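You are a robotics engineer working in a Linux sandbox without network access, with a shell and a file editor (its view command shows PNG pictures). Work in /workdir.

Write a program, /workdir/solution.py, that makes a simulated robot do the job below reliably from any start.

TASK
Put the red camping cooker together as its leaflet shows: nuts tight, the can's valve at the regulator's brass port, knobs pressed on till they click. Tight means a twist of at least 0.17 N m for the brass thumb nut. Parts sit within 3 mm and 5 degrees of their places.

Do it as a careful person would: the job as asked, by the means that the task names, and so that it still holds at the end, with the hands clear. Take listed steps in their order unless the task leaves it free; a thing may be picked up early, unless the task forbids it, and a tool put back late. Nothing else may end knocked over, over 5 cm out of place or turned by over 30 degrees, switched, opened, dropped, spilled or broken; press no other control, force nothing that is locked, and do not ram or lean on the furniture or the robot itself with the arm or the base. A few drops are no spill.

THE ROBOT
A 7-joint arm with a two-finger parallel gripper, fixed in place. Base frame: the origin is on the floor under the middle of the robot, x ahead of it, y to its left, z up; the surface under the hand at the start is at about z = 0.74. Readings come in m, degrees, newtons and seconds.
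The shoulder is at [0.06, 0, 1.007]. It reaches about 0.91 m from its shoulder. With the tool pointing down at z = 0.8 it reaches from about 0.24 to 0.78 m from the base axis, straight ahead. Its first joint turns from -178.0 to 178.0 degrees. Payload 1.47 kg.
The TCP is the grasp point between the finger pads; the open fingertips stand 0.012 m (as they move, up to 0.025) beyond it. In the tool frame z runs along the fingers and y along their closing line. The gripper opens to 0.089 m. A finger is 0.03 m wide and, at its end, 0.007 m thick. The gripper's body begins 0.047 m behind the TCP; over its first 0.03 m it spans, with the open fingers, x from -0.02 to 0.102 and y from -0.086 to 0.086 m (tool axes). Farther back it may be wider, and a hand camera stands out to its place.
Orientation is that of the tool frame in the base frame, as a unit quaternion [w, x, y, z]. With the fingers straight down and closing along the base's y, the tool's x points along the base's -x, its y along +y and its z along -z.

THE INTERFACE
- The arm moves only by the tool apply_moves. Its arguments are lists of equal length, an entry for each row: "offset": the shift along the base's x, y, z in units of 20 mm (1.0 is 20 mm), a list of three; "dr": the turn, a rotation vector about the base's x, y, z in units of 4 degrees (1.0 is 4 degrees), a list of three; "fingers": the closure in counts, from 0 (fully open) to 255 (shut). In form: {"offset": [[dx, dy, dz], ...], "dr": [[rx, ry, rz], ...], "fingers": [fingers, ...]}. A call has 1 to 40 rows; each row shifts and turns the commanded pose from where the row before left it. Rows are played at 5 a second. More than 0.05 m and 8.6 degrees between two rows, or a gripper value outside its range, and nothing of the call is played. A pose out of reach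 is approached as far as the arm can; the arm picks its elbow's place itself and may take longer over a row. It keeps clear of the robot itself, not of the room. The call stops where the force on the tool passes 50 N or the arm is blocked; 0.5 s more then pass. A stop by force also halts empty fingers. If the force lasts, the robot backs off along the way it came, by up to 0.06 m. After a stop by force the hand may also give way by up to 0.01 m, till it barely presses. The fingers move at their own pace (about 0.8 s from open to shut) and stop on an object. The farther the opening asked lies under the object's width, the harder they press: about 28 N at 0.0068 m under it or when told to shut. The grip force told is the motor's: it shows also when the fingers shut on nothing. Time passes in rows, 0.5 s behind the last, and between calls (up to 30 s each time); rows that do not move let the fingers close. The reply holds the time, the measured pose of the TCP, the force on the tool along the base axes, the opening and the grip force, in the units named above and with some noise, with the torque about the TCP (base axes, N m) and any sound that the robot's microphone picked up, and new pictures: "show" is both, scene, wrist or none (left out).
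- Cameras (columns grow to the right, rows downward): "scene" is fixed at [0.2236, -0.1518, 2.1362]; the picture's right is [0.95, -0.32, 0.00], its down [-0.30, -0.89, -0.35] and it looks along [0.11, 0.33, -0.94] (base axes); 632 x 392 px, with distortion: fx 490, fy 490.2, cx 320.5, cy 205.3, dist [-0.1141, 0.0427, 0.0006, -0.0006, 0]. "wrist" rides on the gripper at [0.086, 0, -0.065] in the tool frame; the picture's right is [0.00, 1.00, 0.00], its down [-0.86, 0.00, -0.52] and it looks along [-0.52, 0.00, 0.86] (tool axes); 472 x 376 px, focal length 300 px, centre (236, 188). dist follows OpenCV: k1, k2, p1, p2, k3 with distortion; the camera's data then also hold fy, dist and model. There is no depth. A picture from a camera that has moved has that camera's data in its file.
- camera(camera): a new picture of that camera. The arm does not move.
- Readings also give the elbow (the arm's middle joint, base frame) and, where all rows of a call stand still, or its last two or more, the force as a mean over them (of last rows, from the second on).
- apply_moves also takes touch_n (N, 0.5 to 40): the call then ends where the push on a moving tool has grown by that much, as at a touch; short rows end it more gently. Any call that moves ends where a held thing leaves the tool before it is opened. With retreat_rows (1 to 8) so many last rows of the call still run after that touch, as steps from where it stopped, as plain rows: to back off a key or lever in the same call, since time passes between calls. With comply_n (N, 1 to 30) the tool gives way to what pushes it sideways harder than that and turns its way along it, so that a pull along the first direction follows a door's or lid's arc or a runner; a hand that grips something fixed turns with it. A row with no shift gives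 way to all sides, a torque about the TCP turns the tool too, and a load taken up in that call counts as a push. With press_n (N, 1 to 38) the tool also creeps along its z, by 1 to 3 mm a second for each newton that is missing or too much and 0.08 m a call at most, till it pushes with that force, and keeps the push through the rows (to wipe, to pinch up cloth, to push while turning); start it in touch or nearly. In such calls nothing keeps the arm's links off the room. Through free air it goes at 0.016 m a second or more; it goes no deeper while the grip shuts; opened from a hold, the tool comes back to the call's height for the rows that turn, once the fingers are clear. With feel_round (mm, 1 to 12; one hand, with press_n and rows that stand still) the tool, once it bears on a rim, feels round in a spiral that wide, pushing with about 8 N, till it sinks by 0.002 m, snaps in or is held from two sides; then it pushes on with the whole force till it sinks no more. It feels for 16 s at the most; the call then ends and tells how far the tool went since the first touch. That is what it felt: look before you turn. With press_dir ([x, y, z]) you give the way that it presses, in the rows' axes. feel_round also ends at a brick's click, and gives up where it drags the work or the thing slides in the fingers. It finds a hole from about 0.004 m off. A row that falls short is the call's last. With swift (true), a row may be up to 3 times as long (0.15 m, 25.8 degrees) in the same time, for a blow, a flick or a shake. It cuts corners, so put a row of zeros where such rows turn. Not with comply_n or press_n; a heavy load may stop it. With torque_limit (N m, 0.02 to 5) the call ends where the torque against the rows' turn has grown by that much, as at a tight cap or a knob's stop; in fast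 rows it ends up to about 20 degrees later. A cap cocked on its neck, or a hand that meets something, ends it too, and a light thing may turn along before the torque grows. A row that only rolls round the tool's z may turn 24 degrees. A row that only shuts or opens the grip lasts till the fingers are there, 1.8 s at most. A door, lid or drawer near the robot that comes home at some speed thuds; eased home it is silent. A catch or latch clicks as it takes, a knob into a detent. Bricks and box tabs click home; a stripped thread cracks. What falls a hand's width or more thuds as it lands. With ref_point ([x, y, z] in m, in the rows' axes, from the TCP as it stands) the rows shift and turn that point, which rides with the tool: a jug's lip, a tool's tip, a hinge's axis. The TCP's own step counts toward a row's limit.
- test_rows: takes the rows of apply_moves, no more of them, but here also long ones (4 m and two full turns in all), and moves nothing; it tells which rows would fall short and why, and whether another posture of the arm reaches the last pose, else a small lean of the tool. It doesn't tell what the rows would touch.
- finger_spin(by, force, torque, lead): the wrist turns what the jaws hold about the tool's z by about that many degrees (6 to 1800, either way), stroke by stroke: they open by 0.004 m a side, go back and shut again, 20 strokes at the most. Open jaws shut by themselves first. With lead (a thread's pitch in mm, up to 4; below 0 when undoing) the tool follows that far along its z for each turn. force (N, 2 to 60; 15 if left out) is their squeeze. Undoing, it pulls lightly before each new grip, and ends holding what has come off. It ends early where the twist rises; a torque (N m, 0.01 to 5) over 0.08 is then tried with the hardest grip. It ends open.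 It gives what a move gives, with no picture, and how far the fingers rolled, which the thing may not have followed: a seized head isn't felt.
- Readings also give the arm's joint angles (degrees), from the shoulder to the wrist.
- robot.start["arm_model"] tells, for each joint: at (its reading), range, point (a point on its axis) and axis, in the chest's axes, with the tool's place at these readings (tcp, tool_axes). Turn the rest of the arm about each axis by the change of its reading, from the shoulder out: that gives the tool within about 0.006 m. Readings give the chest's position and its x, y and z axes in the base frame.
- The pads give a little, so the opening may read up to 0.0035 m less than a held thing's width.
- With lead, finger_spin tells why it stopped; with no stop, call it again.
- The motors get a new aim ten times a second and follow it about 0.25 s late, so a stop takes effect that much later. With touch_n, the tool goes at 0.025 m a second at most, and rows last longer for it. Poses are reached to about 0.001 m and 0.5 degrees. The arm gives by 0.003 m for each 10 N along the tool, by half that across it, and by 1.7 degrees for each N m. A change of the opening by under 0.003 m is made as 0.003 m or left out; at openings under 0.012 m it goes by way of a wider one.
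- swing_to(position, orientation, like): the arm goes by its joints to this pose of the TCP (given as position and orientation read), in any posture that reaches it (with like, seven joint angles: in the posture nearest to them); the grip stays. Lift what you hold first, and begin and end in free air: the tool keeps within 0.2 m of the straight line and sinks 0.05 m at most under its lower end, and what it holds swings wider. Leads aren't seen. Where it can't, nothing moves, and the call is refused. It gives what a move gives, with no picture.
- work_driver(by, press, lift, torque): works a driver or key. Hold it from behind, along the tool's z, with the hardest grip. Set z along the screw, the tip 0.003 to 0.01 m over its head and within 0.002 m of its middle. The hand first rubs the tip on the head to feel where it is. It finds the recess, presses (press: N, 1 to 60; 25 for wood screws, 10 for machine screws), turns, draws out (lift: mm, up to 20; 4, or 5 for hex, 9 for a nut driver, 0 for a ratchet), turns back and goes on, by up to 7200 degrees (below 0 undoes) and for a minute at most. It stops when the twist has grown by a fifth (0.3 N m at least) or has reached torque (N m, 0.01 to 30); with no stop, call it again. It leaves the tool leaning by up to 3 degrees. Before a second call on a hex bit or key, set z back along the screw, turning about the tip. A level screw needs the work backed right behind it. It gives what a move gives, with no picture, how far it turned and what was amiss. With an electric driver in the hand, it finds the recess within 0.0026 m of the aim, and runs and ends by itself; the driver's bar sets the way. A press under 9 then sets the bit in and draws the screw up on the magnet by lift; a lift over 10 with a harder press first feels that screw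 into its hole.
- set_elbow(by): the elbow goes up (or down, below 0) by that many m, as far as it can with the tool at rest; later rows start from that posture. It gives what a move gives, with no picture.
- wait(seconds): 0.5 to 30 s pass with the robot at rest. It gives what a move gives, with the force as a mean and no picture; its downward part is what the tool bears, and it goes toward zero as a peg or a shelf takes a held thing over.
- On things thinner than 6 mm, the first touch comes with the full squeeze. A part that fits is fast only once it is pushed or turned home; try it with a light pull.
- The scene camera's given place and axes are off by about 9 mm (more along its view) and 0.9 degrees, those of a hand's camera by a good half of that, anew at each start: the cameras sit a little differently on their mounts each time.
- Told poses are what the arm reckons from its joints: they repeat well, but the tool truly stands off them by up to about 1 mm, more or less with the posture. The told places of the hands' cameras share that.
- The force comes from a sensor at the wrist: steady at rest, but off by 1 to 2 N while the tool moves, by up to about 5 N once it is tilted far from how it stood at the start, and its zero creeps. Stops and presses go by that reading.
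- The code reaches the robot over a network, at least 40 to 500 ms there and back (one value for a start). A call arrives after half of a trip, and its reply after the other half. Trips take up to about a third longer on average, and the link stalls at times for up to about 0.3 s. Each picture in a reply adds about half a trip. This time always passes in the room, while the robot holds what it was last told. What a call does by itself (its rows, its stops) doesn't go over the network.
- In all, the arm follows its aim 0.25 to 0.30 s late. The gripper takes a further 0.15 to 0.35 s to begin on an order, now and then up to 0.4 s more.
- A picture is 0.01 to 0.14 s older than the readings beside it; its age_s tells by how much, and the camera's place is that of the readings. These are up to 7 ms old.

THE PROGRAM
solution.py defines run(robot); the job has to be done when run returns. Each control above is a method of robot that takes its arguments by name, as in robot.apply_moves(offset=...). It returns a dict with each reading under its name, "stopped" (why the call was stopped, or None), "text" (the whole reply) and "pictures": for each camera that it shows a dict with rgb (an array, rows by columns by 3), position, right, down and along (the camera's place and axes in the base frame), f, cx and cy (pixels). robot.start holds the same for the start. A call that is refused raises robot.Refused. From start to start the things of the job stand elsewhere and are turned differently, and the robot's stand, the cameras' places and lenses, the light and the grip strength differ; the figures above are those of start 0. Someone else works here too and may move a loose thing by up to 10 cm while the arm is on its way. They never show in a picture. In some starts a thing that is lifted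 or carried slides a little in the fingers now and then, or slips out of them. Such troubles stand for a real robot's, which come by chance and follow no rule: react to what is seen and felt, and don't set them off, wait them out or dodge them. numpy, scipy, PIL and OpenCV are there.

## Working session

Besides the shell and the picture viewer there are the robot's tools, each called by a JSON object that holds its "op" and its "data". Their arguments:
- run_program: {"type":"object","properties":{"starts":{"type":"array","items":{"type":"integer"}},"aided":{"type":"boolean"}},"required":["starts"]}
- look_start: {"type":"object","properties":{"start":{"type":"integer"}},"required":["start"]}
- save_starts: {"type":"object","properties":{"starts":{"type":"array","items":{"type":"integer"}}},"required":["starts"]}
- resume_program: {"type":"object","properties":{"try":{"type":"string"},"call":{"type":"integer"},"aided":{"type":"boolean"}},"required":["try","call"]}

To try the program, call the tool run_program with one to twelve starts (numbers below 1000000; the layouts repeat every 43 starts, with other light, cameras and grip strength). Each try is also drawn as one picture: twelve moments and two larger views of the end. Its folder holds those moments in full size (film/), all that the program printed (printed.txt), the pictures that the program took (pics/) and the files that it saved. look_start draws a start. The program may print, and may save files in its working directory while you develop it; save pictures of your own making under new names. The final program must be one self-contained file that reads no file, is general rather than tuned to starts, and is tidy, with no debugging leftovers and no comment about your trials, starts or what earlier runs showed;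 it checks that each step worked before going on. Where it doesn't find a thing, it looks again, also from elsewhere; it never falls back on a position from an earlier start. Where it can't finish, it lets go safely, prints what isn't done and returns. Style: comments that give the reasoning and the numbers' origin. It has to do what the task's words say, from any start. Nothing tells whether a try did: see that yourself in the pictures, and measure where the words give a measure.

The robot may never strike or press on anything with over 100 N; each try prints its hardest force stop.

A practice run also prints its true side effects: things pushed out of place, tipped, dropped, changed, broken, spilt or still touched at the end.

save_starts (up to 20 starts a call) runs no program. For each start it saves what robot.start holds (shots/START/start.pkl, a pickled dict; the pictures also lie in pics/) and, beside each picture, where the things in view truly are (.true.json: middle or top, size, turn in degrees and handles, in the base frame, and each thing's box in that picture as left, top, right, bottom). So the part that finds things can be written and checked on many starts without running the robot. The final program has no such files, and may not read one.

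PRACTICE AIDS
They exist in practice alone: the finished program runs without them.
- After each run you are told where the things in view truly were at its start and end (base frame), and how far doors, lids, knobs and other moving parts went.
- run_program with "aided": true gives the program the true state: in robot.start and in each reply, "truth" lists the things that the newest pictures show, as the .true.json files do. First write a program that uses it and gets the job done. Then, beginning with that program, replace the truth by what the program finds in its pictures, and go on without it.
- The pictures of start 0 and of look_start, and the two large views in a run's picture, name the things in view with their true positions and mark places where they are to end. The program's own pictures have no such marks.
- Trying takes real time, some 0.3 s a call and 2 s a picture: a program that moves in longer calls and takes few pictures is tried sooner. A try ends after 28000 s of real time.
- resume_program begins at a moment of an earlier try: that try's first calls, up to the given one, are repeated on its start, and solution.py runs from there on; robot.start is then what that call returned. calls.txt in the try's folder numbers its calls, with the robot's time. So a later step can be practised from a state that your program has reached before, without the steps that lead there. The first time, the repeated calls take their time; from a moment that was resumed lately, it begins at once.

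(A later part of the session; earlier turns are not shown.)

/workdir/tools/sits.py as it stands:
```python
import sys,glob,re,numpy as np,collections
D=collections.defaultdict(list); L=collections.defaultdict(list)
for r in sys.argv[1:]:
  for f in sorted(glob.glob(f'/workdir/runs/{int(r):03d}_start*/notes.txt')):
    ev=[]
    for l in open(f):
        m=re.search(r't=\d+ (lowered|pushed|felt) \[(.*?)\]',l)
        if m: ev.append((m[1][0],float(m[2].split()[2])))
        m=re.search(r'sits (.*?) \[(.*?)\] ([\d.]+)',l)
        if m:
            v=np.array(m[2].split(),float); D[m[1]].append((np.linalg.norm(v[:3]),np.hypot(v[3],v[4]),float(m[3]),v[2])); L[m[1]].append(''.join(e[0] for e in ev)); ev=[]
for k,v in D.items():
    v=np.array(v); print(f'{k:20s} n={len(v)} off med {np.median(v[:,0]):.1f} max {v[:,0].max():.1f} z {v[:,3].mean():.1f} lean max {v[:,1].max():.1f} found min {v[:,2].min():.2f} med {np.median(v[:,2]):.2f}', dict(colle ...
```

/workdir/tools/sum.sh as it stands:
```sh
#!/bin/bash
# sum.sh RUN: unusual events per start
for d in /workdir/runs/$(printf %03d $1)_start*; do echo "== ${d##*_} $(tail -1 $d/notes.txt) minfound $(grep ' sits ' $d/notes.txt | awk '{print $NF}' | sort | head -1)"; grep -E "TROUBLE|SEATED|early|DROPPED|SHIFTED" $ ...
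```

{"op": "run_program", "data": {"starts": [60,62,64,66,67,68,69,71,72,73], "aided": true}}

```text
start 60: the program ran to its end; ended at 1143 s after 496 calls; force stops 0; side effects: none; picture: runs/027_start60/film.png
truly, at the start (base frame, m): red camping cooker middle [0.528, 0.291, 0.784], turned -39.0 degrees; burner body middle [0.437, 0.519, 0.767], turned 79.0 degrees; brass flame ring middle [0.411, 0.055, 0.749], turned -174.0 degrees; black burner top middle [0.333, 0.176, 0.748], turned 62.0 degrees; steel drip plate middle [0.278, 0.436, 0.748], turned 42.0 degrees; wind guard ring middle [0.369, 0.613, 0.754], turned -40.0 degrees; black pan arm middle [0.552, -0.004, 0.774], turned -43.0 degrees; black pan arm middle [0.581, 0.027, 0.774], turned -43.0 degrees; black pan arm middle [0.61, 0.058, 0.774], turned -43.0 degrees; black pan arm middle [0.638, 0.088, 0.774], turned -43.0 degrees; gas regulator middle [0.63, -0.11, 0.767], turned 38.0 degrees; slim butane can middle [0.865, 0.106, 0.771], turned -46.0 degrees; red bay cover middle [0.797, 0.221, 0.753], turned -43.0 degrees; brass thumb nut middle [0.442, 0.131, 0.751], turned -81.0 degrees; brass thumb nut middle [0.498, -0.086, 0.751], turned 19.0 degrees; black gas knob middle [0.673, -0.051, 0.75], turned -6.0 degrees
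truly, at the end (base frame, m): red camping cooker middle [0.529, 0.291, 0.784], turned -39.0 degrees; burner body middle [0.505, 0.333, 0.797], turned 55.0 degrees; black burner top middle [0.507, 0.332, 0.837], turned 82.0 degrees; steel drip plate middle [0.505, 0.333, 0.824], turned -39.0 degrees; wind guard ring middle [0.505, 0.334, 0.833], turned -93.0 degrees; black pan arm middle [0.57, 0.339, 0.841], turned 5.0 degrees; black pan arm middle [0.499, 0.398, 0.841], turned 96.0 degrees; black pan arm middle [0.44, 0.327, 0.841], turned -175.0 degrees; black pan arm middle [0.512, 0.269, 0.841], turned -84.0 degrees; gas regulator middle [0.575, 0.191, 0.779], turned -39.0 degrees; slim butane can middle [0.866, 0.105, 0.771], turned -46.0 degrees; red bay cover middle [0.797, 0.221, 0.753], turned -43.0 degrees; brass thumb nut middle [0.448, 0.379, 0.83], turned -76.0 degrees; brass thumb nut middle [0.561, 0.287, 0.83], turned 58.0 degrees; black gas knob middle [0.673, -0.051, 0.75], turned -6.0 degrees; orange spark button middle [0.588, -0.08, 0.748], turned -165.0 degrees
Stopped because the arm found no clear way to a pose. Not done: slim butane can, red bay cover, orange spark button, blue lock knob, black gas knob

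start 62: the program ran to its end; ended at 1321 s after 580 calls; force stops 0; side effects: none; picture: runs/027_start62/film.png
truly, at the start (base frame, m): red camping cooker middle [0.439, 0.319, 0.784], turned -44.0 degrees; burner body middle [0.369, 0.536, 0.767], turned -51.0 degrees; brass flame ring middle [0.169, 0.335, 0.749], turned -95.0 degrees; black burner top middle [0.241, 0.227, 0.748], turned -47.0 degrees; steel drip plate middle [0.113, 0.496, 0.748], turned 44.0 degrees; wind guard ring middle [0.266, 0.574, 0.754], turned 42.0 degrees; black pan arm middle [0.475, 0.055, 0.774], turned -42.0 degrees; black pan arm middle [0.503, 0.086, 0.774], turned -42.0 degrees; black pan arm middle [0.531, 0.118, 0.774], turned -42.0 degrees; black pan arm middle [0.559, 0.149, 0.774], turned -42.0 degrees; gas regulator middle [0.498, -0.034, 0.767], turned -33.0 degrees; slim butane can middle [0.688, 0.087, 0.771], turned -33.0 degrees; red bay cover middle [0.672, 0.237, 0.753], turned -41.0 degrees; brass thumb nut middle [0.303, 0.203, 0.751], turned -104.0 degrees; brass thumb nut middle [0.354, 0.123, 0.751], turned -31.0 degrees; black gas knob middle [0.575, 0.005, 0.75], turned 99.0 degrees
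truly, at the end (base frame, m): red camping cooker middle [0.439, 0.319, 0.784], turned -44.0 degrees; burner body middle [0.419, 0.363, 0.797], turned -94.0 degrees; black burner top middle [0.419, 0.363, 0.837], turned -106.0 degrees; steel drip plate middle [0.419, 0.363, 0.824], turned -44.0 degrees; wind guard ring middle [0.42, 0.364, 0.833], turned -17.0 degrees; black pan arm middle [0.485, 0.364, 0.841], turned 1.0 degrees; black pan arm middle [0.419, 0.428, 0.841], turned 91.0 degrees; black pan arm middle [0.354, 0.362, 0.841], turned -179.0 degrees; black pan arm middle [0.42, 0.298, 0.841], turned -89.0 degrees; red bay cover middle [0.526, 0.264, 0.822], turned -44.0 degrees; brass thumb nut middle [0.366, 0.413, 0.83], turned -11.0 degrees; black gas knob middle [0.444, 0.18, 0.826], turned 146.0 degrees; orange spark button middle [0.301, 0.32, 0.825], turned 98.0 degrees; blue lock knob middle [0.387, 0.236, 0.828], turned 68.0 degrees; pan arm holder middle [0.519, 0.1, 0.752], turned -42.0 degrees; cartridge rest middle [0.692, 0.094, 0.746], turned -33.0 degrees
The cooker is put together.

start 64: the program ran to its end; ended at 1385 s after 635 calls; force stops 0; side effects: none; picture: runs/027_start64/film.png
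truly, at the start (base frame, m): red camping cooker middle [0.413, 0.43, 0.784], turned -146.0 degrees; burner body middle [0.285, 0.668, 0.767], turned -21.0 degrees; brass flame ring middle [0.168, 0.359, 0.749], turned -41.0 degrees; black burner top middle [0.211, 0.273, 0.748], turned -13.0 degrees; steel drip plate middle [0.081, 0.52, 0.748], turned -55.0 degrees; wind guard ring middle [0.119, 0.723, 0.754], turned 128.0 degrees; black pan arm middle [0.392, 0.134, 0.774], turned -45.0 degrees; black pan arm middle [0.422, 0.164, 0.774], turned -45.0 degrees; black pan arm middle [0.451, 0.194, 0.774], turned -45.0 degrees; black pan arm middle [0.481, 0.223, 0.774], turned -45.0 degrees; gas regulator middle [0.459, 0.033, 0.767], turned 47.0 degrees; slim butane can middle [0.608, 0.174, 0.771], turned -40.0 degrees; red bay cover middle [0.612, 0.324, 0.753], turned -45.0 degrees; brass thumb nut middle [0.257, 0.21, 0.751], turned -22.0 degrees; brass thumb nut middle [0.296, 0.262, 0.751], turned 134.0 degrees; black gas knob middle [0.505, 0.092, 0.75], turned 44.0 degrees
truly, at the end (base frame, m): red camping cooker middle [0.413, 0.43, 0.784], turned -146.0 degrees; brass flame ring middle [0.46, 0.442, 0.826], turned -159.0 degrees; black burner top middle [0.461, 0.442, 0.837], turned -24.0 degrees; steel drip plate middle [0.46, 0.441, 0.824], turned -146.0 degrees; wind guard ring middle [0.46, 0.441, 0.833], turned 103.0 degrees; black pan arm middle [0.447, 0.378, 0.841], turned -102.0 degrees; black pan arm middle [0.523, 0.428, 0.841], turned -12.0 degrees; black pan arm middle [0.473, 0.505, 0.841], turned 78.0 degrees; black pan arm middle [0.396, 0.454, 0.841], turned 168.0 degrees; red bay cover middle [0.342, 0.358, 0.822], turned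 33.0 degrees; brass thumb nut middle [0.399, 0.401, 0.83], turned -33.0 degrees; brass thumb nut middle [0.521, 0.482, 0.83], turned -23.0 degrees; black gas knob middle [0.276, 0.455, 0.826], turned 92.0 degrees; orange spark button middle [0.443, 0.566, 0.825], turned 35.0 degrees; blue lock knob middle [0.343, 0.499, 0.828], turned -4.0 degrees; pan arm holder middle [0.438, 0.176, 0.752], turned -45.0 degrees
The cooker is put together.

start 66: the program ran to its end; ended at 1364 s after 571 calls; force stops 0; side effects: none; picture: runs/027_start66/film.png
truly, at the start (base frame, m): red camping cooker middle [0.544, -0.065, 0.784], turned -90.0 degrees; burner body middle [0.523, 0.145, 0.767], turned -157.0 degrees; brass flame ring middle [0.371, 0.052, 0.749], turned -125.0 degrees; black burner top middle [0.337, -0.047, 0.748], turned 121.0 degrees; steel drip plate middle [0.371, 0.256, 0.748], turned 91.0 degrees; wind guard ring middle [0.627, 0.275, 0.754], turned 114.0 degrees; black pan arm middle [0.313, -0.272, 0.774], turned -92.0 degrees; black pan arm middle [0.355, -0.274, 0.774], turned -92.0 degrees; black pan arm middle [0.397, -0.276, 0.774], turned -92.0 degrees; black pan arm middle [0.439, -0.277, 0.774], turned -92.0 degrees; gas regulator middle [0.32, -0.375, 0.767], turned 81.0 degrees; slim butane can middle [0.532, -0.463, 0.771], turned -81.0 degrees; red bay cover middle [0.614, -0.335, 0.753], turned -93.0 degrees; brass thumb nut middle [0.335, -0.151, 0.751], turned -63.0 degrees; brass thumb nut middle [0.389, -0.154, 0.751], turned -146.0 degrees; black gas knob middle [0.417, -0.382, 0.75], turned -109.0 degrees
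truly, at the end (base frame, m): red camping cooker middle [0.541, -0.065, 0.784], turned -89.0 degrees; burner body middle [0.558, -0.02, 0.797], turned 174.0 degrees; black burner top middle [0.558, -0.021, 0.837], turned 167.0 degrees; steel drip plate middle [0.558, -0.019, 0.824], turned 91.0 degrees; wind guard ring middle [0.559, -0.019, 0.833], turned 25.0 degrees; black pan arm middle [0.605, -0.064, 0.841], turned -45.0 degrees; black pan arm middle [0.603, 0.027, 0.841], turned 46.0 degrees; black pan arm middle [0.511, 0.025, 0.841], turned 136.0 degrees; black pan arm middle [0.513, -0.066, 0.841], turned -134.0 degrees; red bay cover middle [0.562, -0.162, 0.822], turned -89.0 degrees; brass thumb nut middle [0.556, 0.054, 0.83], turned 135.0 degrees; brass thumb nut middle [0.559, -0.092, 0.83], turned 6.0 degrees; black gas knob middle [0.447, -0.166, 0.826], turned -65.0 degrees; orange spark button middle [0.443, 0.034, 0.825], turned 48.0 degrees; blue lock knob middle [0.445, -0.086, 0.828], turned -17.0 degrees; pan arm holder middle [0.376, -0.278, 0.752], turned -92.0 degrees
The cooker is put together.

start 67: the program ran to its end; ended at 1334 s after 619 calls; force stops 0; side effects: none; picture: runs/027_start67/film.png
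truly, at the start (base frame, m): red camping cooker middle [0.383, 0.42, 0.784], turned -46.0 degrees; burner body middle [0.223, 0.635, 0.767], turned -41.0 degrees; brass flame ring middle [0.167, 0.363, 0.749], turned 117.0 degrees; black burner top middle [0.233, 0.26, 0.748], turned 71.0 degrees; steel drip plate middle [0.085, 0.508, 0.748], turned -126.0 degrees; wind guard ring middle [0.319, 0.681, 0.754], turned -57.0 degrees; black pan arm middle [0.398, 0.14, 0.774], turned -49.0 degrees; black pan arm middle [0.43, 0.167, 0.774], turned -49.0 degrees; black pan arm middle [0.462, 0.195, 0.774], turned -49.0 degrees; black pan arm middle [0.494, 0.222, 0.774], turned -49.0 degrees; gas regulator middle [0.475, 0.006, 0.767], turned -54.0 degrees; slim butane can middle [0.681, 0.23, 0.771], turned -56.0 degrees; red bay cover middle [0.592, 0.321, 0.753], turned -42.0 degrees; brass thumb nut middle [0.326, 0.126, 0.751], turned 36.0 degrees; brass thumb nut middle [0.307, 0.185, 0.751], turned 102.0 degrees; black gas knob middle [0.459, 0.077, 0.75], turned -52.0 degrees
truly, at the end (base frame, m): red camping cooker middle [0.383, 0.42, 0.784], turned -46.0 degrees; burner body middle [0.363, 0.463, 0.797], turned -57.0 degrees; black burner top middle [0.363, 0.464, 0.837], turned 41.0 degrees; steel drip plate middle [0.363, 0.463, 0.824], turned 134.0 degrees; wind guard ring middle [0.363, 0.464, 0.833], turned -104.0 degrees; black pan arm middle [0.428, 0.462, 0.841], turned -1.0 degrees; black pan arm middle [0.364, 0.528, 0.841], turned 88.0 degrees; black pan arm middle [0.298, 0.465, 0.841], turned 179.0 degrees; black pan arm middle [0.362, 0.399, 0.841], turned -91.0 degrees; red bay cover middle [0.467, 0.363, 0.822], turned -46.0 degrees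; brass thumb nut middle [0.415, 0.411, 0.83], turned 30.0 degrees; brass thumb nut middle [0.313, 0.516, 0.83], turned -49.0 degrees; black gas knob middle [0.459, 0.077, 0.75], turned -52.0 degrees; orange spark button middle [0.668, 0.086, 0.748], turned 8.0 degrees; blue lock knob middle [0.609, 0.102, 0.752], turned -97.0 degrees; pan arm holder middle [0.447, 0.178, 0.752], turned -49.0 degrees
Stopped because the fingers met something on the way down to the orange spark button. Not done: orange spark button, blue lock knob, black gas knob

start 68: the program ran to its end; ended at 970 s after 381 calls; force stops 0; side effects: none; picture: runs/027_start68/film.png
truly, at the start (base frame, m): red camping cooker middle [0.526, 0.414, 0.784], turned -46.0 degrees; burner body middle [0.426, 0.611, 0.767], turned -133.0 degrees; brass flame ring middle [0.308, 0.359, 0.749], turned 101.0 degrees; black burner top middle [0.411, 0.288, 0.748], turned 121.0 degrees; steel drip plate middle [0.216, 0.537, 0.748], turned 162.0 degrees; wind guard ring middle [0.315, 0.738, 0.754], turned 157.0 degrees; black pan arm middle [0.533, 0.134, 0.774], turned -45.0 degrees; black pan arm middle [0.563, 0.164, 0.774], turned -45.0 degrees; black pan arm middle [0.593, 0.194, 0.774], turned -45.0 degrees; black pan arm middle [0.622, 0.224, 0.774], turned -45.0 degrees; gas regulator middle [0.634, 0.057, 0.767], turned 161.0 degrees; slim butane can middle [0.801, 0.164, 0.771], turned -50.0 degrees; red bay cover middle [0.779, 0.329, 0.753], turned -53.0 degrees; brass thumb nut middle [0.375, 0.231, 0.751], turned -21.0 degrees; brass thumb nut middle [0.458, 0.229, 0.751], turned -17.0 degrees; black gas knob middle [0.697, 0.18, 0.75], turned -163.0 degrees
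truly, at the end (base frame, m): red camping cooker middle [0.526, 0.414, 0.784], turned -47.0 degrees; burner body middle [0.507, 0.458, 0.797], turned -148.0 degrees; black burner top middle [0.508, 0.458, 0.837], turned -76.0 degrees; steel drip plate middle [0.509, 0.458, 0.824], turned 134.0 degrees; wind guard ring middle [0.316, 0.741, 0.754], turned 158.0 degrees; black pan arm middle [0.533, 0.134, 0.774], turned -45.0 degrees; black pan arm middle [0.563, 0.164, 0.774], turned -45.0 degrees; black pan arm middle [0.593, 0.194, 0.774], turned -45.0 degrees; black pan arm middle [0.622, 0.224, 0.774], turned -45.0 degrees; gas regulator middle [0.634, 0.057, 0.767], turned 161.0 degrees; slim butane can middle [0.801, 0.164, 0.771], turned -50.0 degrees; red bay cover middle [0.779, 0.329, 0.753], turned -53.0 degrees; brass thumb nut middle [0.558, 0.405, 0.83], turned -19.0 degrees; brass thumb nut middle [0.458, 0.511, 0.83], turned 132.0 degrees; black gas knob middle [0.697, 0.18, 0.75], turned -163.0 degrees; orange spark button middle [0.702, 0.022, 0.748], turned 68.0 degrees
Stopped because the arm found no clear way to a pose. Not done: wind guard ring, black pan arm, black pan arm, black pan arm, black pan arm, gas regulator, slim butane can, red bay cover, orange spark button, blue lock knob, black gas knob

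start 69: the program ran to its end; ended at 1187 s after 615 calls; force stops 0; side effects: none; picture: runs/027_start69/film.png
truly, at the start (base frame, m): red camping cooker middle [0.505, -0.07, 0.784], turned -90.0 degrees; burner body middle [0.675, 0.204, 0.767], turned -78.0 degrees; brass flame ring middle [0.545, 0.188, 0.749], turned 170.0 degrees; black burner top middle [0.281, -0.025, 0.748], turned 30.0 degrees; steel drip plate middle [0.367, 0.221, 0.748], turned -29.0 degrees; wind guard ring middle [0.596, 0.312, 0.754], turned 153.0 degrees; black pan arm middle [0.313, -0.285, 0.774], turned -97.0 degrees; black pan arm middle [0.354, -0.29, 0.774], turned -97.0 degrees; black pan arm middle [0.396, -0.295, 0.774], turned -97.0 degrees; black pan arm middle [0.438, -0.3, 0.774], turned -97.0 degrees; gas regulator middle [0.35, -0.486, 0.767], turned 63.0 degrees; slim butane can middle [0.543, -0.403, 0.771], turned -96.0 degrees; red bay cover middle [0.599, -0.298, 0.753], turned -90.0 degrees; brass thumb nut middle [0.252, -0.134, 0.751], turned -51.0 degrees; brass thumb nut middle [0.346, -0.388, 0.751], turned 79.0 degrees; black gas knob middle [0.413, -0.426, 0.75], turned -113.0 degrees
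truly, at the end (base frame, m): red camping cooker middle [0.505, -0.069, 0.784], turned -90.0 degrees; burner body middle [0.522, -0.025, 0.797], turned -93.0 degrees; black burner top middle [0.522, -0.024, 0.837], turned 150.0 degrees; steel drip plate middle [0.523, -0.024, 0.824], turned -90.0 degrees; wind guard ring middle [0.523, -0.024, 0.833], turned -148.0 degrees; black pan arm middle [0.569, -0.071, 0.841], turned -45.0 degrees; black pan arm middle [0.569, 0.022, 0.841], turned 45.0 degrees; black pan arm middle [0.477, 0.022, 0.841], turned 135.0 degrees; black pan arm middle [0.477, -0.07, 0.841], turned -135.0 degrees; gas regulator middle [0.349, -0.489, 0.767], turned 62.0 degrees; slim butane can middle [0.543, -0.403, 0.771], turned -96.0 degrees; red bay cover middle [0.599, -0.298, 0.753], turned -90.0 degrees; brass thumb nut middle [0.522, -0.097, 0.83], turned -53.0 degrees; brass thumb nut middle [0.522, 0.049, 0.83], turned 126.0 degrees; black gas knob middle [0.413, -0.426, 0.75], turned -113.0 degrees; orange spark button middle [0.566, -0.493, 0.748], turned 65.0 degrees
Stopped because the arm found no clear way to a pose. Not done: gas regulator, slim butane can, red bay cover, orange spark button, blue lock knob, black gas knob

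start 71: the program ran to its end; ended at 1428 s after 607 calls; force stops 0; side effects: none; picture: runs/027_start71/film.png
truly, at the start (base frame, m): red camping cooker middle [0.475, 0.382, 0.784], turned 135.0 degrees; burner body middle [0.234, 0.673, 0.767], turned 131.0 degrees; brass flame ring middle [0.274, 0.338, 0.749], turned -139.0 degrees; black burner top middle [0.333, 0.274, 0.748], turned 102.0 degrees; steel drip plate middle [0.152, 0.462, 0.748], turned 81.0 degrees; wind guard ring middle [0.357, 0.573, 0.754], turned 133.0 degrees; black pan arm middle [0.463, 0.064, 0.774], turned -45.0 degrees; black pan arm middle [0.492, 0.093, 0.774], turned -45.0 degrees; black pan arm middle [0.522, 0.123, 0.774], turned -45.0 degrees; black pan arm middle [0.552, 0.153, 0.774], turned -45.0 degrees; gas regulator middle [0.532, -0.046, 0.767], turned 46.0 degrees; slim butane can middle [0.707, 0.127, 0.771], turned -39.0 degrees; red bay cover middle [0.651, 0.258, 0.753], turned -41.0 degrees; brass thumb nut middle [0.432, 0.188, 0.751], turned -10.0 degrees; brass thumb nut middle [0.307, 0.164, 0.751], turned -39.0 degrees; black gas knob middle [0.581, 0.067, 0.75], turned -163.0 degrees
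truly, at the end (base frame, m): red camping cooker middle [0.475, 0.382, 0.784], turned 134.0 degrees; burner body middle [0.495, 0.338, 0.797], turned 100.0 degrees; brass flame ring middle [0.495, 0.339, 0.826], turned -94.0 degrees; black burner top middle [0.496, 0.339, 0.837], turned -49.0 degrees; steel drip plate middle [0.495, 0.339, 0.824], turned -46.0 degrees; wind guard ring middle [0.495, 0.339, 0.833], turned 13.0 degrees; black pan arm middle [0.43, 0.339, 0.841], turned 179.0 degrees; black pan arm middle [0.494, 0.274, 0.841], turned -91.0 degrees; black pan arm middle [0.56, 0.338, 0.841], turned -1.0 degrees; black pan arm middle [0.496, 0.404, 0.841], turned 88.0 degrees; red bay cover middle [0.391, 0.439, 0.822], turned -46.0 degrees; brass thumb nut middle [0.546, 0.286, 0.83], turned 123.0 degrees; brass thumb nut middle [0.443, 0.391, 0.83], turned -36.0 degrees; black gas knob middle [0.473, 0.521, 0.826], turned -133.0 degrees; orange spark button middle [0.614, 0.378, 0.825], turned -108.0 degrees; blue lock knob middle [0.53, 0.464, 0.828], turned -13.0 degrees
The cooker is put together.

start 72: the program ran to its end; ended at 1389 s after 583 calls; force stops 0; side effects: none; picture: runs/027_start72/film.png
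truly, at the start (base frame, m): red camping cooker middle [0.475, 0.423, 0.784], turned -45.0 degrees; burner body middle [0.361, 0.645, 0.767], turned -18.0 degrees; brass flame ring middle [0.225, 0.344, 0.749], turned -74.0 degrees; black burner top middle [0.326, 0.275, 0.748], turned -31.0 degrees; steel drip plate middle [0.138, 0.507, 0.748], turned -46.0 degrees; wind guard ring middle [0.262, 0.704, 0.754], turned 112.0 degrees; black pan arm middle [0.457, 0.103, 0.774], turned -40.0 degrees; black pan arm middle [0.484, 0.135, 0.774], turned -40.0 degrees; black pan arm middle [0.511, 0.167, 0.774], turned -40.0 degrees; black pan arm middle [0.538, 0.2, 0.774], turned -40.0 degrees; gas regulator middle [0.52, 0.04, 0.767], turned 9.0 degrees; slim butane can middle [0.709, 0.163, 0.771], turned -34.0 degrees; red bay cover middle [0.685, 0.32, 0.753], turned -54.0 degrees; brass thumb nut middle [0.419, 0.216, 0.751], turned -86.0 degrees; brass thumb nut middle [0.358, 0.183, 0.751], turned -19.0 degrees; black gas knob middle [0.617, 0.085, 0.75], turned 29.0 degrees
truly, at the end (base frame, m): red camping cooker middle [0.475, 0.424, 0.784], turned -45.0 degrees; burner body middle [0.455, 0.467, 0.797], turned -33.0 degrees; black burner top middle [0.456, 0.469, 0.837], turned -151.0 degrees; steel drip plate middle [0.456, 0.467, 0.824], turned -44.0 degrees; wind guard ring middle [0.457, 0.466, 0.833], turned 112.0 degrees; black pan arm middle [0.522, 0.468, 0.841], turned 0.0 degrees; black pan arm middle [0.456, 0.533, 0.841], turned 91.0 degrees; black pan arm middle [0.391, 0.466, 0.841], turned 180.0 degrees; black pan arm middle [0.457, 0.402, 0.841], turned -90.0 degrees; red bay cover middle [0.56, 0.369, 0.822], turned -45.0 degrees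; brass thumb nut middle [0.403, 0.519, 0.83], turned -58.0 degrees; brass thumb nut middle [0.507, 0.416, 0.83], turned -11.0 degrees; black gas knob middle [0.479, 0.285, 0.826], turned 44.0 degrees; orange spark button middle [0.337, 0.425, 0.825], turned 71.0 degrees; blue lock knob middle [0.422, 0.341, 0.828], turned -97.0 degrees; pan arm holder middle [0.5, 0.15, 0.752], turned -40.0 degrees
The cooker is put together.

start 73: the program ran to its end; ended at 1340 s after 585 calls; force stops 0; side effects: none; picture: runs/027_start73/film.png
truly, at the start (base frame, m): red camping cooker middle [0.51, -0.033, 0.784], turned -91.0 degrees; burner body middle [0.634, 0.158, 0.767], turned 90.0 degrees; brass flame ring middle [0.343, 0.093, 0.749], turned -91.0 degrees; black burner top middle [0.285, -0.007, 0.748], turned -6.0 degrees; steel drip plate middle [0.4, 0.257, 0.748], turned -8.0 degrees; wind guard ring middle [0.596, 0.329, 0.754], turned 143.0 degrees; black pan arm middle [0.322, -0.232, 0.774], turned -90.0 degrees; black pan arm middle [0.364, -0.232, 0.774], turned -90.0 degrees; black pan arm middle [0.406, -0.232, 0.774], turned -90.0 degrees; black pan arm middle [0.448, -0.232, 0.774], turned -90.0 degrees; gas regulator middle [0.302, -0.341, 0.767], turned 125.0 degrees; slim butane can middle [0.61, -0.379, 0.771], turned -90.0 degrees; red bay cover middle [0.595, -0.261, 0.753], turned -89.0 degrees; brass thumb nut middle [0.35, -0.122, 0.751], turned -155.0 degrees; brass thumb nut middle [0.282, -0.149, 0.751], turned 30.0 degrees; black gas knob middle [0.434, -0.359, 0.75], turned -87.0 degrees
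truly, at the end (base frame, m): red camping cooker middle [0.51, -0.032, 0.784], turned -91.0 degrees; burner body middle [0.528, 0.012, 0.797], turned 59.0 degrees; black burner top middle [0.528, 0.012, 0.837], turned -157.0 degrees; steel drip plate middle [0.529, 0.013, 0.824], turned -91.0 degrees; wind guard ring middle [0.53, 0.012, 0.833], turned 22.0 degrees; black pan arm middle [0.575, -0.034, 0.841], turned -46.0 degrees; black pan arm middle [0.576, 0.058, 0.841], turned 45.0 degrees; black pan arm middle [0.483, 0.059, 0.841], turned 134.0 degrees; black pan arm middle [0.482, -0.033, 0.841], turned -135.0 degrees; red bay cover middle [0.529, -0.132, 0.822], turned -90.0 degrees; brass thumb nut middle [0.527, -0.06, 0.83], turned -12.0 degrees; brass thumb nut middle [0.528, 0.086, 0.83], turned 65.0 degrees; black gas knob middle [0.413, -0.131, 0.826], turned -55.0 degrees; orange spark button middle [0.415, 0.069, 0.825], turned -162.0 degrees; blue lock knob middle [0.414, -0.051, 0.828], turned -27.0 degrees; pan arm holder middle [0.383, -0.235, 0.752], turned -90.0 degrees
The cooker is put together.
```

```bash
cd /workdir && tools/sum.sh 27 150 12; python3 tools/sits.py 27; python3 tools/ev.py 27
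```

```text
== start60 t=1143 cpu 54.304738083 minfound 0.58
 t=941 TROUBLE the black pan arm does not go into its place
 t=1114 TROUBLE the arm found no clear way to a pose
 t=1118 TROUBLE the arm found no clear way to a pose
 t=1121 TROUBLE the arm found no clear way to a pose
 t=1123 TROUBLE the arm found no clear way to a pose
 t=1124 TROUBLE the arm found no clear way to a pose
 t=1126 TROUBLE the arm found no clear way to a pose
== start62 t=1320 cpu 60.220720201 minfound 0.60
== start64 t=1384 cpu 63.306238512 minfound 0.67
 t=641 TROUBLE the brass flame ring is not where it was
 t=1253 TROUBLE the blue lock knob does not click
== start66 t=1364 cpu 62.084755564 minfound 0.59
 t=425 SHIFTED [0. -3. 0. 0. 0. 0.5] 0.36
== start67 t=1334 cpu 66.590283901 minfound 0.68
 t=964 TROUBLE the gas regulator did not come up
 t=1132 TROUBLE the fingers met something on the way down to the orange spark button
 t=1171 TROUBLE the fingers met something on the way down to the orange spark button
 t=1209 TROUBLE the fingers met something on the way down to the orange spark button
 t=1247 TROUBLE the fingers met something on the way down to the orange spark button
 t=1286 TROUBLE the fingers met something on the way down to the orange spark button
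 t=1324 TROUBLE the fingers met something on the way down to the orange spark button
== start68 t=970 cpu 51.662065948 minfound 0.80
 t=737 TROUBLE the arm found no clear way to a pose
 t=779 TROUBLE the arm found no clear way to a pose
 t=820 TROUBLE the arm found no clear way to a pose
 t=857 TROUBLE the arm found no clear way to a pose
 t=900 TROUBLE the arm found no clear way to a pose
 t=945 TROUBLE the arm found no clear way to a pose
== start69 t=1187 cpu 70.845830978 minfound 0.60
 t=990 TROUBLE the arm found no clear way to a pose
 t=1030 TROUBLE the arm found no clear way to a pose
 t=1072 TROUBLE the arm found no clear way to a pose
 t=1103 TROUBLE the arm found no clear way to a pose
 t=1135 TROUBLE the arm found no clear way to a pose
 t=1167 TROUBLE the arm found no clear way to a pose
== start71 t=1428 cpu 63.378345505 minfound 0.47
 t=457 SHIFTED [0. 1.4 0. 0. 0. 0. ] 0.40
 t=766 TROUBLE the wind guard ring is not where it was
 t=1092 SHIFTED [-0.1 2.8 0. 0. 0. 0. ] 0.46
 t=1239 SHIFTED [ 0.7 -0.7 0. 0. 0. 0. ] 0.34
 t=1307 SHIFTED [-0.1 2.8 0. 0. 0. 0.5] 0.47
== start72 t=1389 cpu 59.354602354 minfound 0.63
 t=1208 SHIFTED [ 1.4 -2.8 0. 0. 0. -1. ] 0.44
== start73 t=1340 cpu 58.019852194 minfound 0.56
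burner body          n=10 off med 0.6 max 0.8 z 0.2 lean max 0.7 found min 0.66 med 0.80 {'l': 10}
steel drip plate     n=10 off med 0.9 max 1.6 z 0.4 lean max 0.4 found min 0.76 med 0.79 {'l': 10}
brass thumb nut      n=20 off med 0.3 max 1.1 z -0.1 lean max 3.0 found min 0.69 med 0.79 {'lpf': 3, 'lp': 4, 'l': 12, 'll': 1}
brass flame ring     n=10 off med 0.6 max 1.3 z 0.3 lean max 1.1 found min 0.67 med 0.80 {'l': 10}
black burner top     n=10 off med 0.6 max 1.2 z 0.2 lean max 1.5 found min 0.63 med 0.77 {'l': 10}
wind guard ring      n=11 off med 0.8 max 1.4 z -0.1 lean max 1.0 found min 0.47 med 0.68 {'l': 9, '': 2}
black pan arm        n=36 off med 0.9 max 1.7 z -0.5 lean max 2.2 found min 0.56 med 0.75 {'l': 33, 'lpflpflpfll': 1, 'lp': 2}
gas regulator        n=8 off med 0.9 max 1.4 z 0.8 lean max 0.6 found min 0.69 med 0.78 {'l': 8}
slim butane can      n=7 off med 1.5 max 2.3 z 1.4 lean max 0.4 found min 0.63 med 0.81 {'l': 7}
red bay cover        n=8 off med 1.0 max 2.6 z 0.2 lean max 0.6 found min 0.62 med 0.68 {'lp': 1, 'l': 2, 'lpf': 4, '': 1}
orange spark button  n=6 off med 0.7 max 1.2 z 0.5 lean max 1.4 found min 0.72 med 0.84 {'l': 4, 'lpf': 2}
blue lock knob       n=6 off med 0.6 max 1.4 z 0.1 lean max 1.0 found min 0.60 med 0.76 {'l': 3, 'll': 1, 'lpf': 1, 'lp': 1}
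black gas knob       n=6 off med 0.6 max 1.4 z 0.3 lean max 0.7 found min 0.59 med 0.70 {'l': 4, 'lpf': 2}
027_start60 12 black burner top0 [ 2.1  1.  -1. ] tilt0 yaw0
027_start62 16 
027_start64 15 
027_start66 16 red bay cover0 [-2.1 -1.7  1. ] tilt0 yaw0
027_start67 14 
027_start68 6 
027_start69 11 
027_start71 15 black burner top0 [-0.5 -2.2 -1. ] tilt0 yaw0; slim butane can0 [-0.5  3.1  0. ] tilt0 yaw0
027_start72 16 wind guard ring0 [ 2.6 -0.   0. ] tilt0 yaw0; black pan arm0 [2.3 0.2 0. ] tilt0 yaw0; black pan arm3 [1.3 1.8 0. ] tilt0 yaw0
027_start73 15 wind guard ring0 [0.7 2.2 0. ] tilt0 yaw0; black pan arm0 [1.9 1.5 0. ] tilt0 yaw0
burner body          10 mean [ 0.1 -0.2 -0.1  0.   0. ] sd [0.5 0.8 0.  0.  0. ] max [1.  1.5 0.1 0.  0. ]
steel drip plate     10 mean [ 0.2  0.2 -0.5  0.   0.2] sd [0.6 0.9 0.  0.  0.4] max [1.2 1.5 0.5 0.  1. ]
brass thumb nut      20 mean [-0.1 -0.2  0.   0.   0. ] sd [0.4 0.5 0.  0.  0. ] max [0.7 1.4 0.  0.  0. ]
brass flame ring     10 mean [ 0.1 -0.1 -0.9  0.   0. ] sd [0.7 0.9 0.  0.  0. ] max [1.3 1.5 0.9 0.  0. ]
black burner top     10 mean [ 0.2  0.1 -1.   0.   0. ] sd [1. 1. 0. 0. 0.] max [2.1 2.2 1.  0.  0. ]
wind guard ring      9 mean [0.2 0.7 0.  0.  0. ] sd [1.  1.3 0.  0.  0. ] max [2.6 2.2 0.  0.  0. ]
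black pan arm        36 mean [ 0.6 -0.   0.   0.  -0.2] sd [0.9 0.9 0.  0.  0.6] max [2.3 1.8 0.  0.  1. ]
gas regulator        8 mean [0.2 0.5 0.  0.  0. ] sd [0.7 0.7 0.  0.  0.5] max [1.4 1.6 0.  0.  1. ]
slim butane can      7 mean [-0.3  1.1  0.   0.   0. ] sd [0.4 1.1 0.  0.  0. ] max [0.8 3.1 0.  0.  0. ]
red bay cover        7 mean [-0.3 -0.5  1.   0.   0. ] sd [0.9 0.6 0.  0.  0.5] max [2.1 1.7 1.  0.  1. ]
orange spark button  3 mean [ 0.1 -0.3  0.5  0.   0. ] sd [1.1 0.4 0.  0.  0. ] max [1.7 0.9 0.5 0.  0. ]
black gas knob       6 mean [0.4 0.1 0.  0.  0. ] sd [0.7 0.8 0.  0.  0. ] max [1.4 1.3 0.  0.  0. ]
```

```bash
cd /workdir && for s in 60 68 69; do echo == $s; grep -n -B8 -m1 TROUBLE runs/027_start$s/notes.txt | cut -c1-200; tail -22 runs/027_start$s/notes.txt | cut -c1-200; done
```

```text
== 60
173-  t=912 felt [-0.3  0.3 16.1] [ 0.8 -1.4  7.1] None
174-  [102] t=916 held black pan arm d=[0. 0. 0. 0. 0. 0.] f=0.00 gap=3.8 T[ -1.8  -0.8 -16.5] tilt2/0 yaw-0
175-  [103] t=916 refit red camping cooker d=[-0.2 -0.1 -0.1  0.  -0.   0. ] f=0.85 gap=3.8 T[ 0.5  0.8 -0.4] tilt0/0 yaw0
176-  [104] t=918 held black pan arm d=[ 0.  0.  0. -0.  0.  0.] f=0.00 gap=3.8 T[ -1.5  -0.2 -16.6] tilt1/0 yaw-0
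177-  [105] t=918 refit red camping cooker d=[-0.  -0.2  0.3 -0.  -0.  -0. ] f=0.85 gap=3.8 T[ 0.5  1.  -0.7] tilt0/0 yaw0
178-  t=922 lowered [ 0.9 -0.4 15.9] [1.9 1.9 0.2] stopped in row 6: the force on the tool changed by as much a
179-  t=923 pushed [ 1.   0.6 15.9] [ 0.1 -0.3  8.8] None
180-  t=940 felt [ 1.  -1.5 15.1] [0.3 0.3 7. ] None
181:  t=941 TROUBLE the black pan arm does not go into its place
  [130] t=1070 refit gas regulator d=[-0.3  0.4  0.5  0.  -0.   0. ] f=0.85 gap=48.6 T[-1.2  0.  -0.1] tilt0/0 yaw0
  [131] t=1073 held gas regulator d=[ 0.3  0.1 -0.  -0.1  0.1  0.1] f=0.00 gap=36.0 T[-0.5  0.8 -0.1] tilt0/0 yaw0
  [132] t=1082 held gas regulator d=[ 0.7  0.1 -4.7 -0.   0.  -0. ] f=0.65 gap=36.0 T[-0.6  0.  -0.2] tilt0/0 yaw0
  [133] t=1082 refit red camping cooker d=[ 0.4  0.2  0.1 -0.  -0.  -0. ] f=0.62 gap=36.0 T[-0.1  0.2 -0.4] tilt0/0 yaw0
  [134] t=1084 held gas regulator d=[ 0.1  0.   0.1 -0.   0.   0. ] f=0.79 gap=36.0 T[-0.7  0.6 -1. ] tilt0/0 yaw0
  [135] t=1084 refit red camping cooker d=[ 0.3 -0.1  0.2  0.   0.   0. ] f=0.67 gap=36.0 T[-0.4  0.3 -0.5] tilt0/0 yaw0
  t=1088 lowered [0.3 0.7 0.7] [ 0.2  0.3 -0.9] stopped in row 11: the force on the tool changed by as much 
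  [136] t=1096 refit red camping cooker d=[-0.1  0.3 -0.1  0.   0.   0.1] f=0.72 gap=41.3 T[-0.3 -0.1 -0.4] tilt0/0 yaw0
  [137] t=1096 refit gas regulator d=[ 0.5  0.2  1.2 -0.3  0.1 -0.3] f=0.69 gap=41.3 T[-1.   0.5 -1.1] tilt0/0 yaw0
  t=1096 sits gas regulator [ 0.2  0.6  1.2 -0.3 -0.1 -0.3] 0.69
  t=1096 way slim butane can 32 30 3.53 0.54 True
  [138] t=1103 refit slim butane can d=[-0.4  0.5  0.6  0.  -0.  -0.4] f=0.95 gap=63.3 T[ 0.5  1.  -0.8] tilt90/0 yaw0
  [139] t=1109 refit slim butane can d=[ 0.2 -0.3  0.   0.  -0.   0. ] f=0.94 gap=63.3 T[ 0.2  1.3 -0.8] tilt90/0 yaw0
  [140] t=1109 refit slim butane can d=[-0.1  0.2  0.2  0.  -0.  -0.1] f=0.93 gap=63.3 T[ 0.4  1.2 -0.9] tilt90/0 yaw0
  [141] t=1111 held slim butane can d=[-0.1 -0.   0.   0.1  0.3  0.1] f=0.00 gap=50.0 T[ 1.4  1.2 -1. ] tilt90/0 yaw-0
  t=1114 TROUBLE the arm found no clear way to a pose
  t=1118 TROUBLE the arm found no clear way to a pose
  t=1121 TROUBLE the arm found no clear way to a pose
  t=1123 TROUBLE the arm found no clear way to a pose
  t=1124 TROUBLE the arm found no clear way to a pose
  t=1126 TROUBLE the arm found no clear way to a pose
t=1143 cpu 54.304738083
== 68
110-  [58] t=717 refit red camping cooker d=[-0.1  0.3  0.1  0.  -0.  -0. ] f=0.88 gap=61.5 T[-0.6  0.8 -0.2] tilt0/0 yaw-0
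111-  [59] t=717 refit black burner top d=[ 0.1  0.2  0.1 -0.1 -0.5 -0. ] f=0.80 gap=61.5 T[-0.1  0.3 -0.8] tilt0/1
112-  t=717 sits black burner top [-0.1  0.2  0.1  0.3 -0.4 -0. ] 0.80
113-  t=717 way wind guard ring 20 20 2.17 0.93 False
114-  [60] t=726 refit wind guard ring d=[-0.6 -0.4 -0.6  0.  -0.  -0. ] f=0.85 gap=19.5 T[0.4 0.2 0.6] tilt0/0
115-  [61] t=732 refit wind guard ring d=[-0.2  0.2  0.   0.   0.  -0. ] f=0.82 gap=19.5 T[0.6 0.1 0.6] tilt0/0
116-  [62] t=732 refit wind guard ring d=[ 0.1 -0.1  0.2  0.   0.   0. ] f=0.85 gap=19.5 T[0.5 0.1 0.4] tilt0/0
117-  [63] t=735 held wind guard ring d=[ 0.1  0.3 -0.1 -0.2 -0.  -0.4] f=0.00 gap=5.1 T[3.4 3.8 2.5] tilt3/0
118:  t=737 TROUBLE the arm found no clear way to a pose
  [82] t=866 held wind guard ring d=[ 4.   3.4  0.8  2.   0.9 -6.6] f=0.89 gap=5.1 T[0.5 0.  1.3] tilt1/2
  [83] t=868 held wind guard ring d=[ 0.1 -0.   0.2  0.  -0.1 -0. ] f=0.90 gap=5.1 T[ 0.1 -0.3  0.5] tilt1/0
  t=874 lowered [ 1.   0.5 -0.3] [ 0.6 -0.4  2.6] 
  t=877 way wind guard ring 20 20 3.52 1.17 False
  [84] t=890 refit wind guard ring d=[ 1.7  0.7  0.3  0.  -0.  -0. ] f=0.78 gap=18.9 T[-0.7 -0.3  0.4] tilt0/0
  [85] t=896 refit wind guard ring d=[ 0.2  0.3  0.   0.  -0.   0. ] f=0.68 gap=18.9 T[-0.9 -0.6  0.4] tilt0/0
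  [86] t=896 refit wind guard ring d=[-0.3 -0.3  0.3  0.  -0.  -0. ] f=0.80 gap=18.9 T[-0.6 -0.2  0.1] tilt0/0
  [87] t=898 held wind guard ring d=[-0.6  0.4 -0.1 -0.1  0.1  0.1] f=0.00 gap=5.7 T[4.  2.3 1.2] tilt1/0
  t=900 TROUBLE the arm found no clear way to a pose
  [88] t=909 held wind guard ring d=[ 4.9  3.6  1.3  1.4  0.5 -7.6] f=0.80 gap=5.7 T[-0.2 -0.5 -0.2] tilt1/1
  [89] t=911 held wind guard ring d=[ 0.  -0.1  0.  -0.1 -0.   0. ] f=0.82 gap=5.7 T[-1.1 -0.3  0.3] tilt0/0
  t=917 lowered [ 0.1  0.8 -0. ] [ 0.8 -0.7  3.5] 
  t=921 way wind guard ring 20 20 2.49 2.32 False
  [90] t=934 refit wind guard ring d=[-0.4  1.  -0.6  0.  -0.  -0.1] f=0.81 gap=18.9 T[-0.2 -1.3  0.7] tilt0/0
  [91] t=940 refit wind guard ring d=[-0.   0.4  0.   0.  -0.  -0. ] f=0.73 gap=18.9 T[-0.2 -1.6  0.7] tilt0/0
  [92] t=940 refit wind guard ring d=[ 0.  -0.5  0.3 -0.   0.   0. ] f=0.83 gap=18.9 T[-0.2 -1.1  0.4] tilt0/0
  [93] t=943 held wind guard ring d=[ 0.2  0.1  0.2  0.1 -0.1 -0.2] f=0.00 gap=5.7 T[-1.3  4.8  1.2] tilt2/0
  t=945 TROUBLE the arm found no clear way to a pose
  [94] t=954 held wind guard ring d=[-0.5  5.9  1.9  0.3 -2.1  7.7] f=0.78 gap=5.7 T[-0.9 -0.3  0. ] tilt2/2
  [95] t=956 held wind guard ring d=[-0.1  0.1 -0.   0.   0.1  0.1] f=0.84 gap=5.7 T[-0.6 -1.   0.2] tilt0/0
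  t=962 lowered [0.2 0.7 0.6] [ 0.7 -1.   4.2] 
t=970 cpu 51.662065948
== 69
188-  [114] t=971 refit red camping cooker d=[-0.1  0.2 -0.1  0.  -0.  -0.1] f=0.77 gap=12.8 T[-0.2 -0.3 -0.4] tilt0/0 yaw0
189-  [115] t=971 refit black pan arm d=[ 0.   0.4 -0.7  1.3 -0.1  0.2] f=0.60 gap=12.8 T[-0.2 -1.3  0.1] tilt0/1 yaw0
190-  t=971 sits black pan arm [ 0.1 -0.  -0.5 -0.9  1.   0.2] 0.60
191-  t=971 way gas regulator 30 30 0.41 1.09 False
192-  [116] t=981 refit gas regulator d=[ 0.1 -0.5 -0.   0.   0.  -0.5] f=0.85 gap=48.6 T[-0.5 -0.7  0. ] tilt0/0 yaw0
193-  [117] t=986 refit gas regulator d=[ 0.1 -0.3  0.   0.   0.   0. ] f=0.92 gap=48.6 T[-0.6 -0.4  0. ] tilt0/0 yaw0
194-  [118] t=986 refit gas regulator d=[-0.3  0.3  0.2  0.  -0.   0.1] f=0.88 gap=48.6 T[-0.3 -0.7 -0.2] tilt0/0 yaw0
195-  [119] t=988 held gas regulator d=[ 0.2  0.3  0.   0.  -0.1 -0.4] f=0.00 gap=35.8 T[ 0.5  0.  -0.2] tilt0/0 yaw1
196:  t=990 TROUBLE the arm found no clear way to a pose
  [138] t=1110 held gas regulator d=[ 0.2  0.1  0.   0.  -0.   0. ] f=0.83 gap=35.8 T[-0.2 -0.1  0.1] tilt0/0 yaw0
  [139] t=1112 held gas regulator d=[-0.2  0.1  0.1  0.  -0.   0. ] f=0.86 gap=35.8 T[-0. -1.  0.] tilt0/0 yaw0
  t=1116 lowered [ 0.8 -0.6  0.1] [-0.1  1.4  2.4] 
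  t=1121 way gas regulator 30 30 3.98 4.09 False
  [140] t=1126 refit gas regulator d=[ 0.8 -0.8 -0.2  0.   0.  -0.1] f=0.87 gap=49.6 T[-0.5 -0.7  0.1] tilt0/0 yaw0
  [141] t=1131 refit gas regulator d=[ 0.1 -0.1  0.   0.   0.   0. ] f=0.92 gap=49.6 T[-0.7 -0.6  0.1] tilt0/0 yaw0
  [142] t=1131 refit gas regulator d=[-0.2  0.1  0.1  0.   0.   0. ] f=0.90 gap=49.6 T[-0.4 -0.7 -0.1] tilt0/0 yaw0
  [143] t=1133 held gas regulator d=[ 0.2  0.3  0.   0.1 -0.1  0.2] f=0.00 gap=35.8 T[ 0.4 -1.  -0.1] tilt0/0 yaw-0
  t=1135 TROUBLE the arm found no clear way to a pose
  [144] t=1142 held gas regulator d=[ 0.3 -0.1 -0.1  0.  -0.  -0. ] f=0.89 gap=35.8 T[-0.8  0.4 -0.1] tilt0/0 yaw-0
  [145] t=1143 held gas regulator d=[-0.1  0.1  0.   0.  -0.  -0. ] f=0.92 gap=35.8 T[ 0.4 -0.7 -0.4] tilt0/0 yaw0
  t=1148 lowered [-0.  -0.8 -0.1] [ 0.   0.5 -0.2] stopped in row 10: the force on the tool changed by as much 
  t=1152 way gas regulator 30 30 4.80 4.09 False
  [146] t=1157 refit gas regulator d=[-0.2  0.1 -0.2  0.   0.   0. ] f=0.88 gap=49.6 T[-0.2 -0.8  0.1] tilt0/0 yaw0
  [147] t=1162 refit gas regulator d=[ 0.2 -0.2  0.   0.   0.  -0. ] f=0.77 gap=49.6 T[-0.4 -0.6  0.1] tilt0/0 yaw0
  [148] t=1162 refit gas regulator d=[-0.5  0.3  0.4  0.   0.   0. ] f=0.90 gap=49.6 T[ 0.  -1.  -0.3] tilt0/0 yaw0
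  [149] t=1164 held gas regulator d=[ 0.  -0.1  0.  -0.2  0.  -0.3] f=0.00 gap=35.8 T[-0.   0.  -0.3] tilt0/0 yaw0
  t=1167 TROUBLE the arm found no clear way to a pose
  [150] t=1174 held gas regulator d=[-0.1  0.2  0.1  0.   0.   0. ] f=0.83 gap=35.8 T[ 0.1 -0.3 -0.4] tilt0/0 yaw-0
  [151] t=1176 held gas regulator d=[-0.3  0.2  0.1  0.   0.   0. ] f=0.85 gap=35.8 T[ 0.8  0.  -0.1] tilt1/0 yaw0
  t=1180 lowered [-0.2 -0.1  0.3] [-0.1  0.8 -0.4] stopped in row 10: the force on the tool changed by as much 
t=1187 cpu 70.845830978
```

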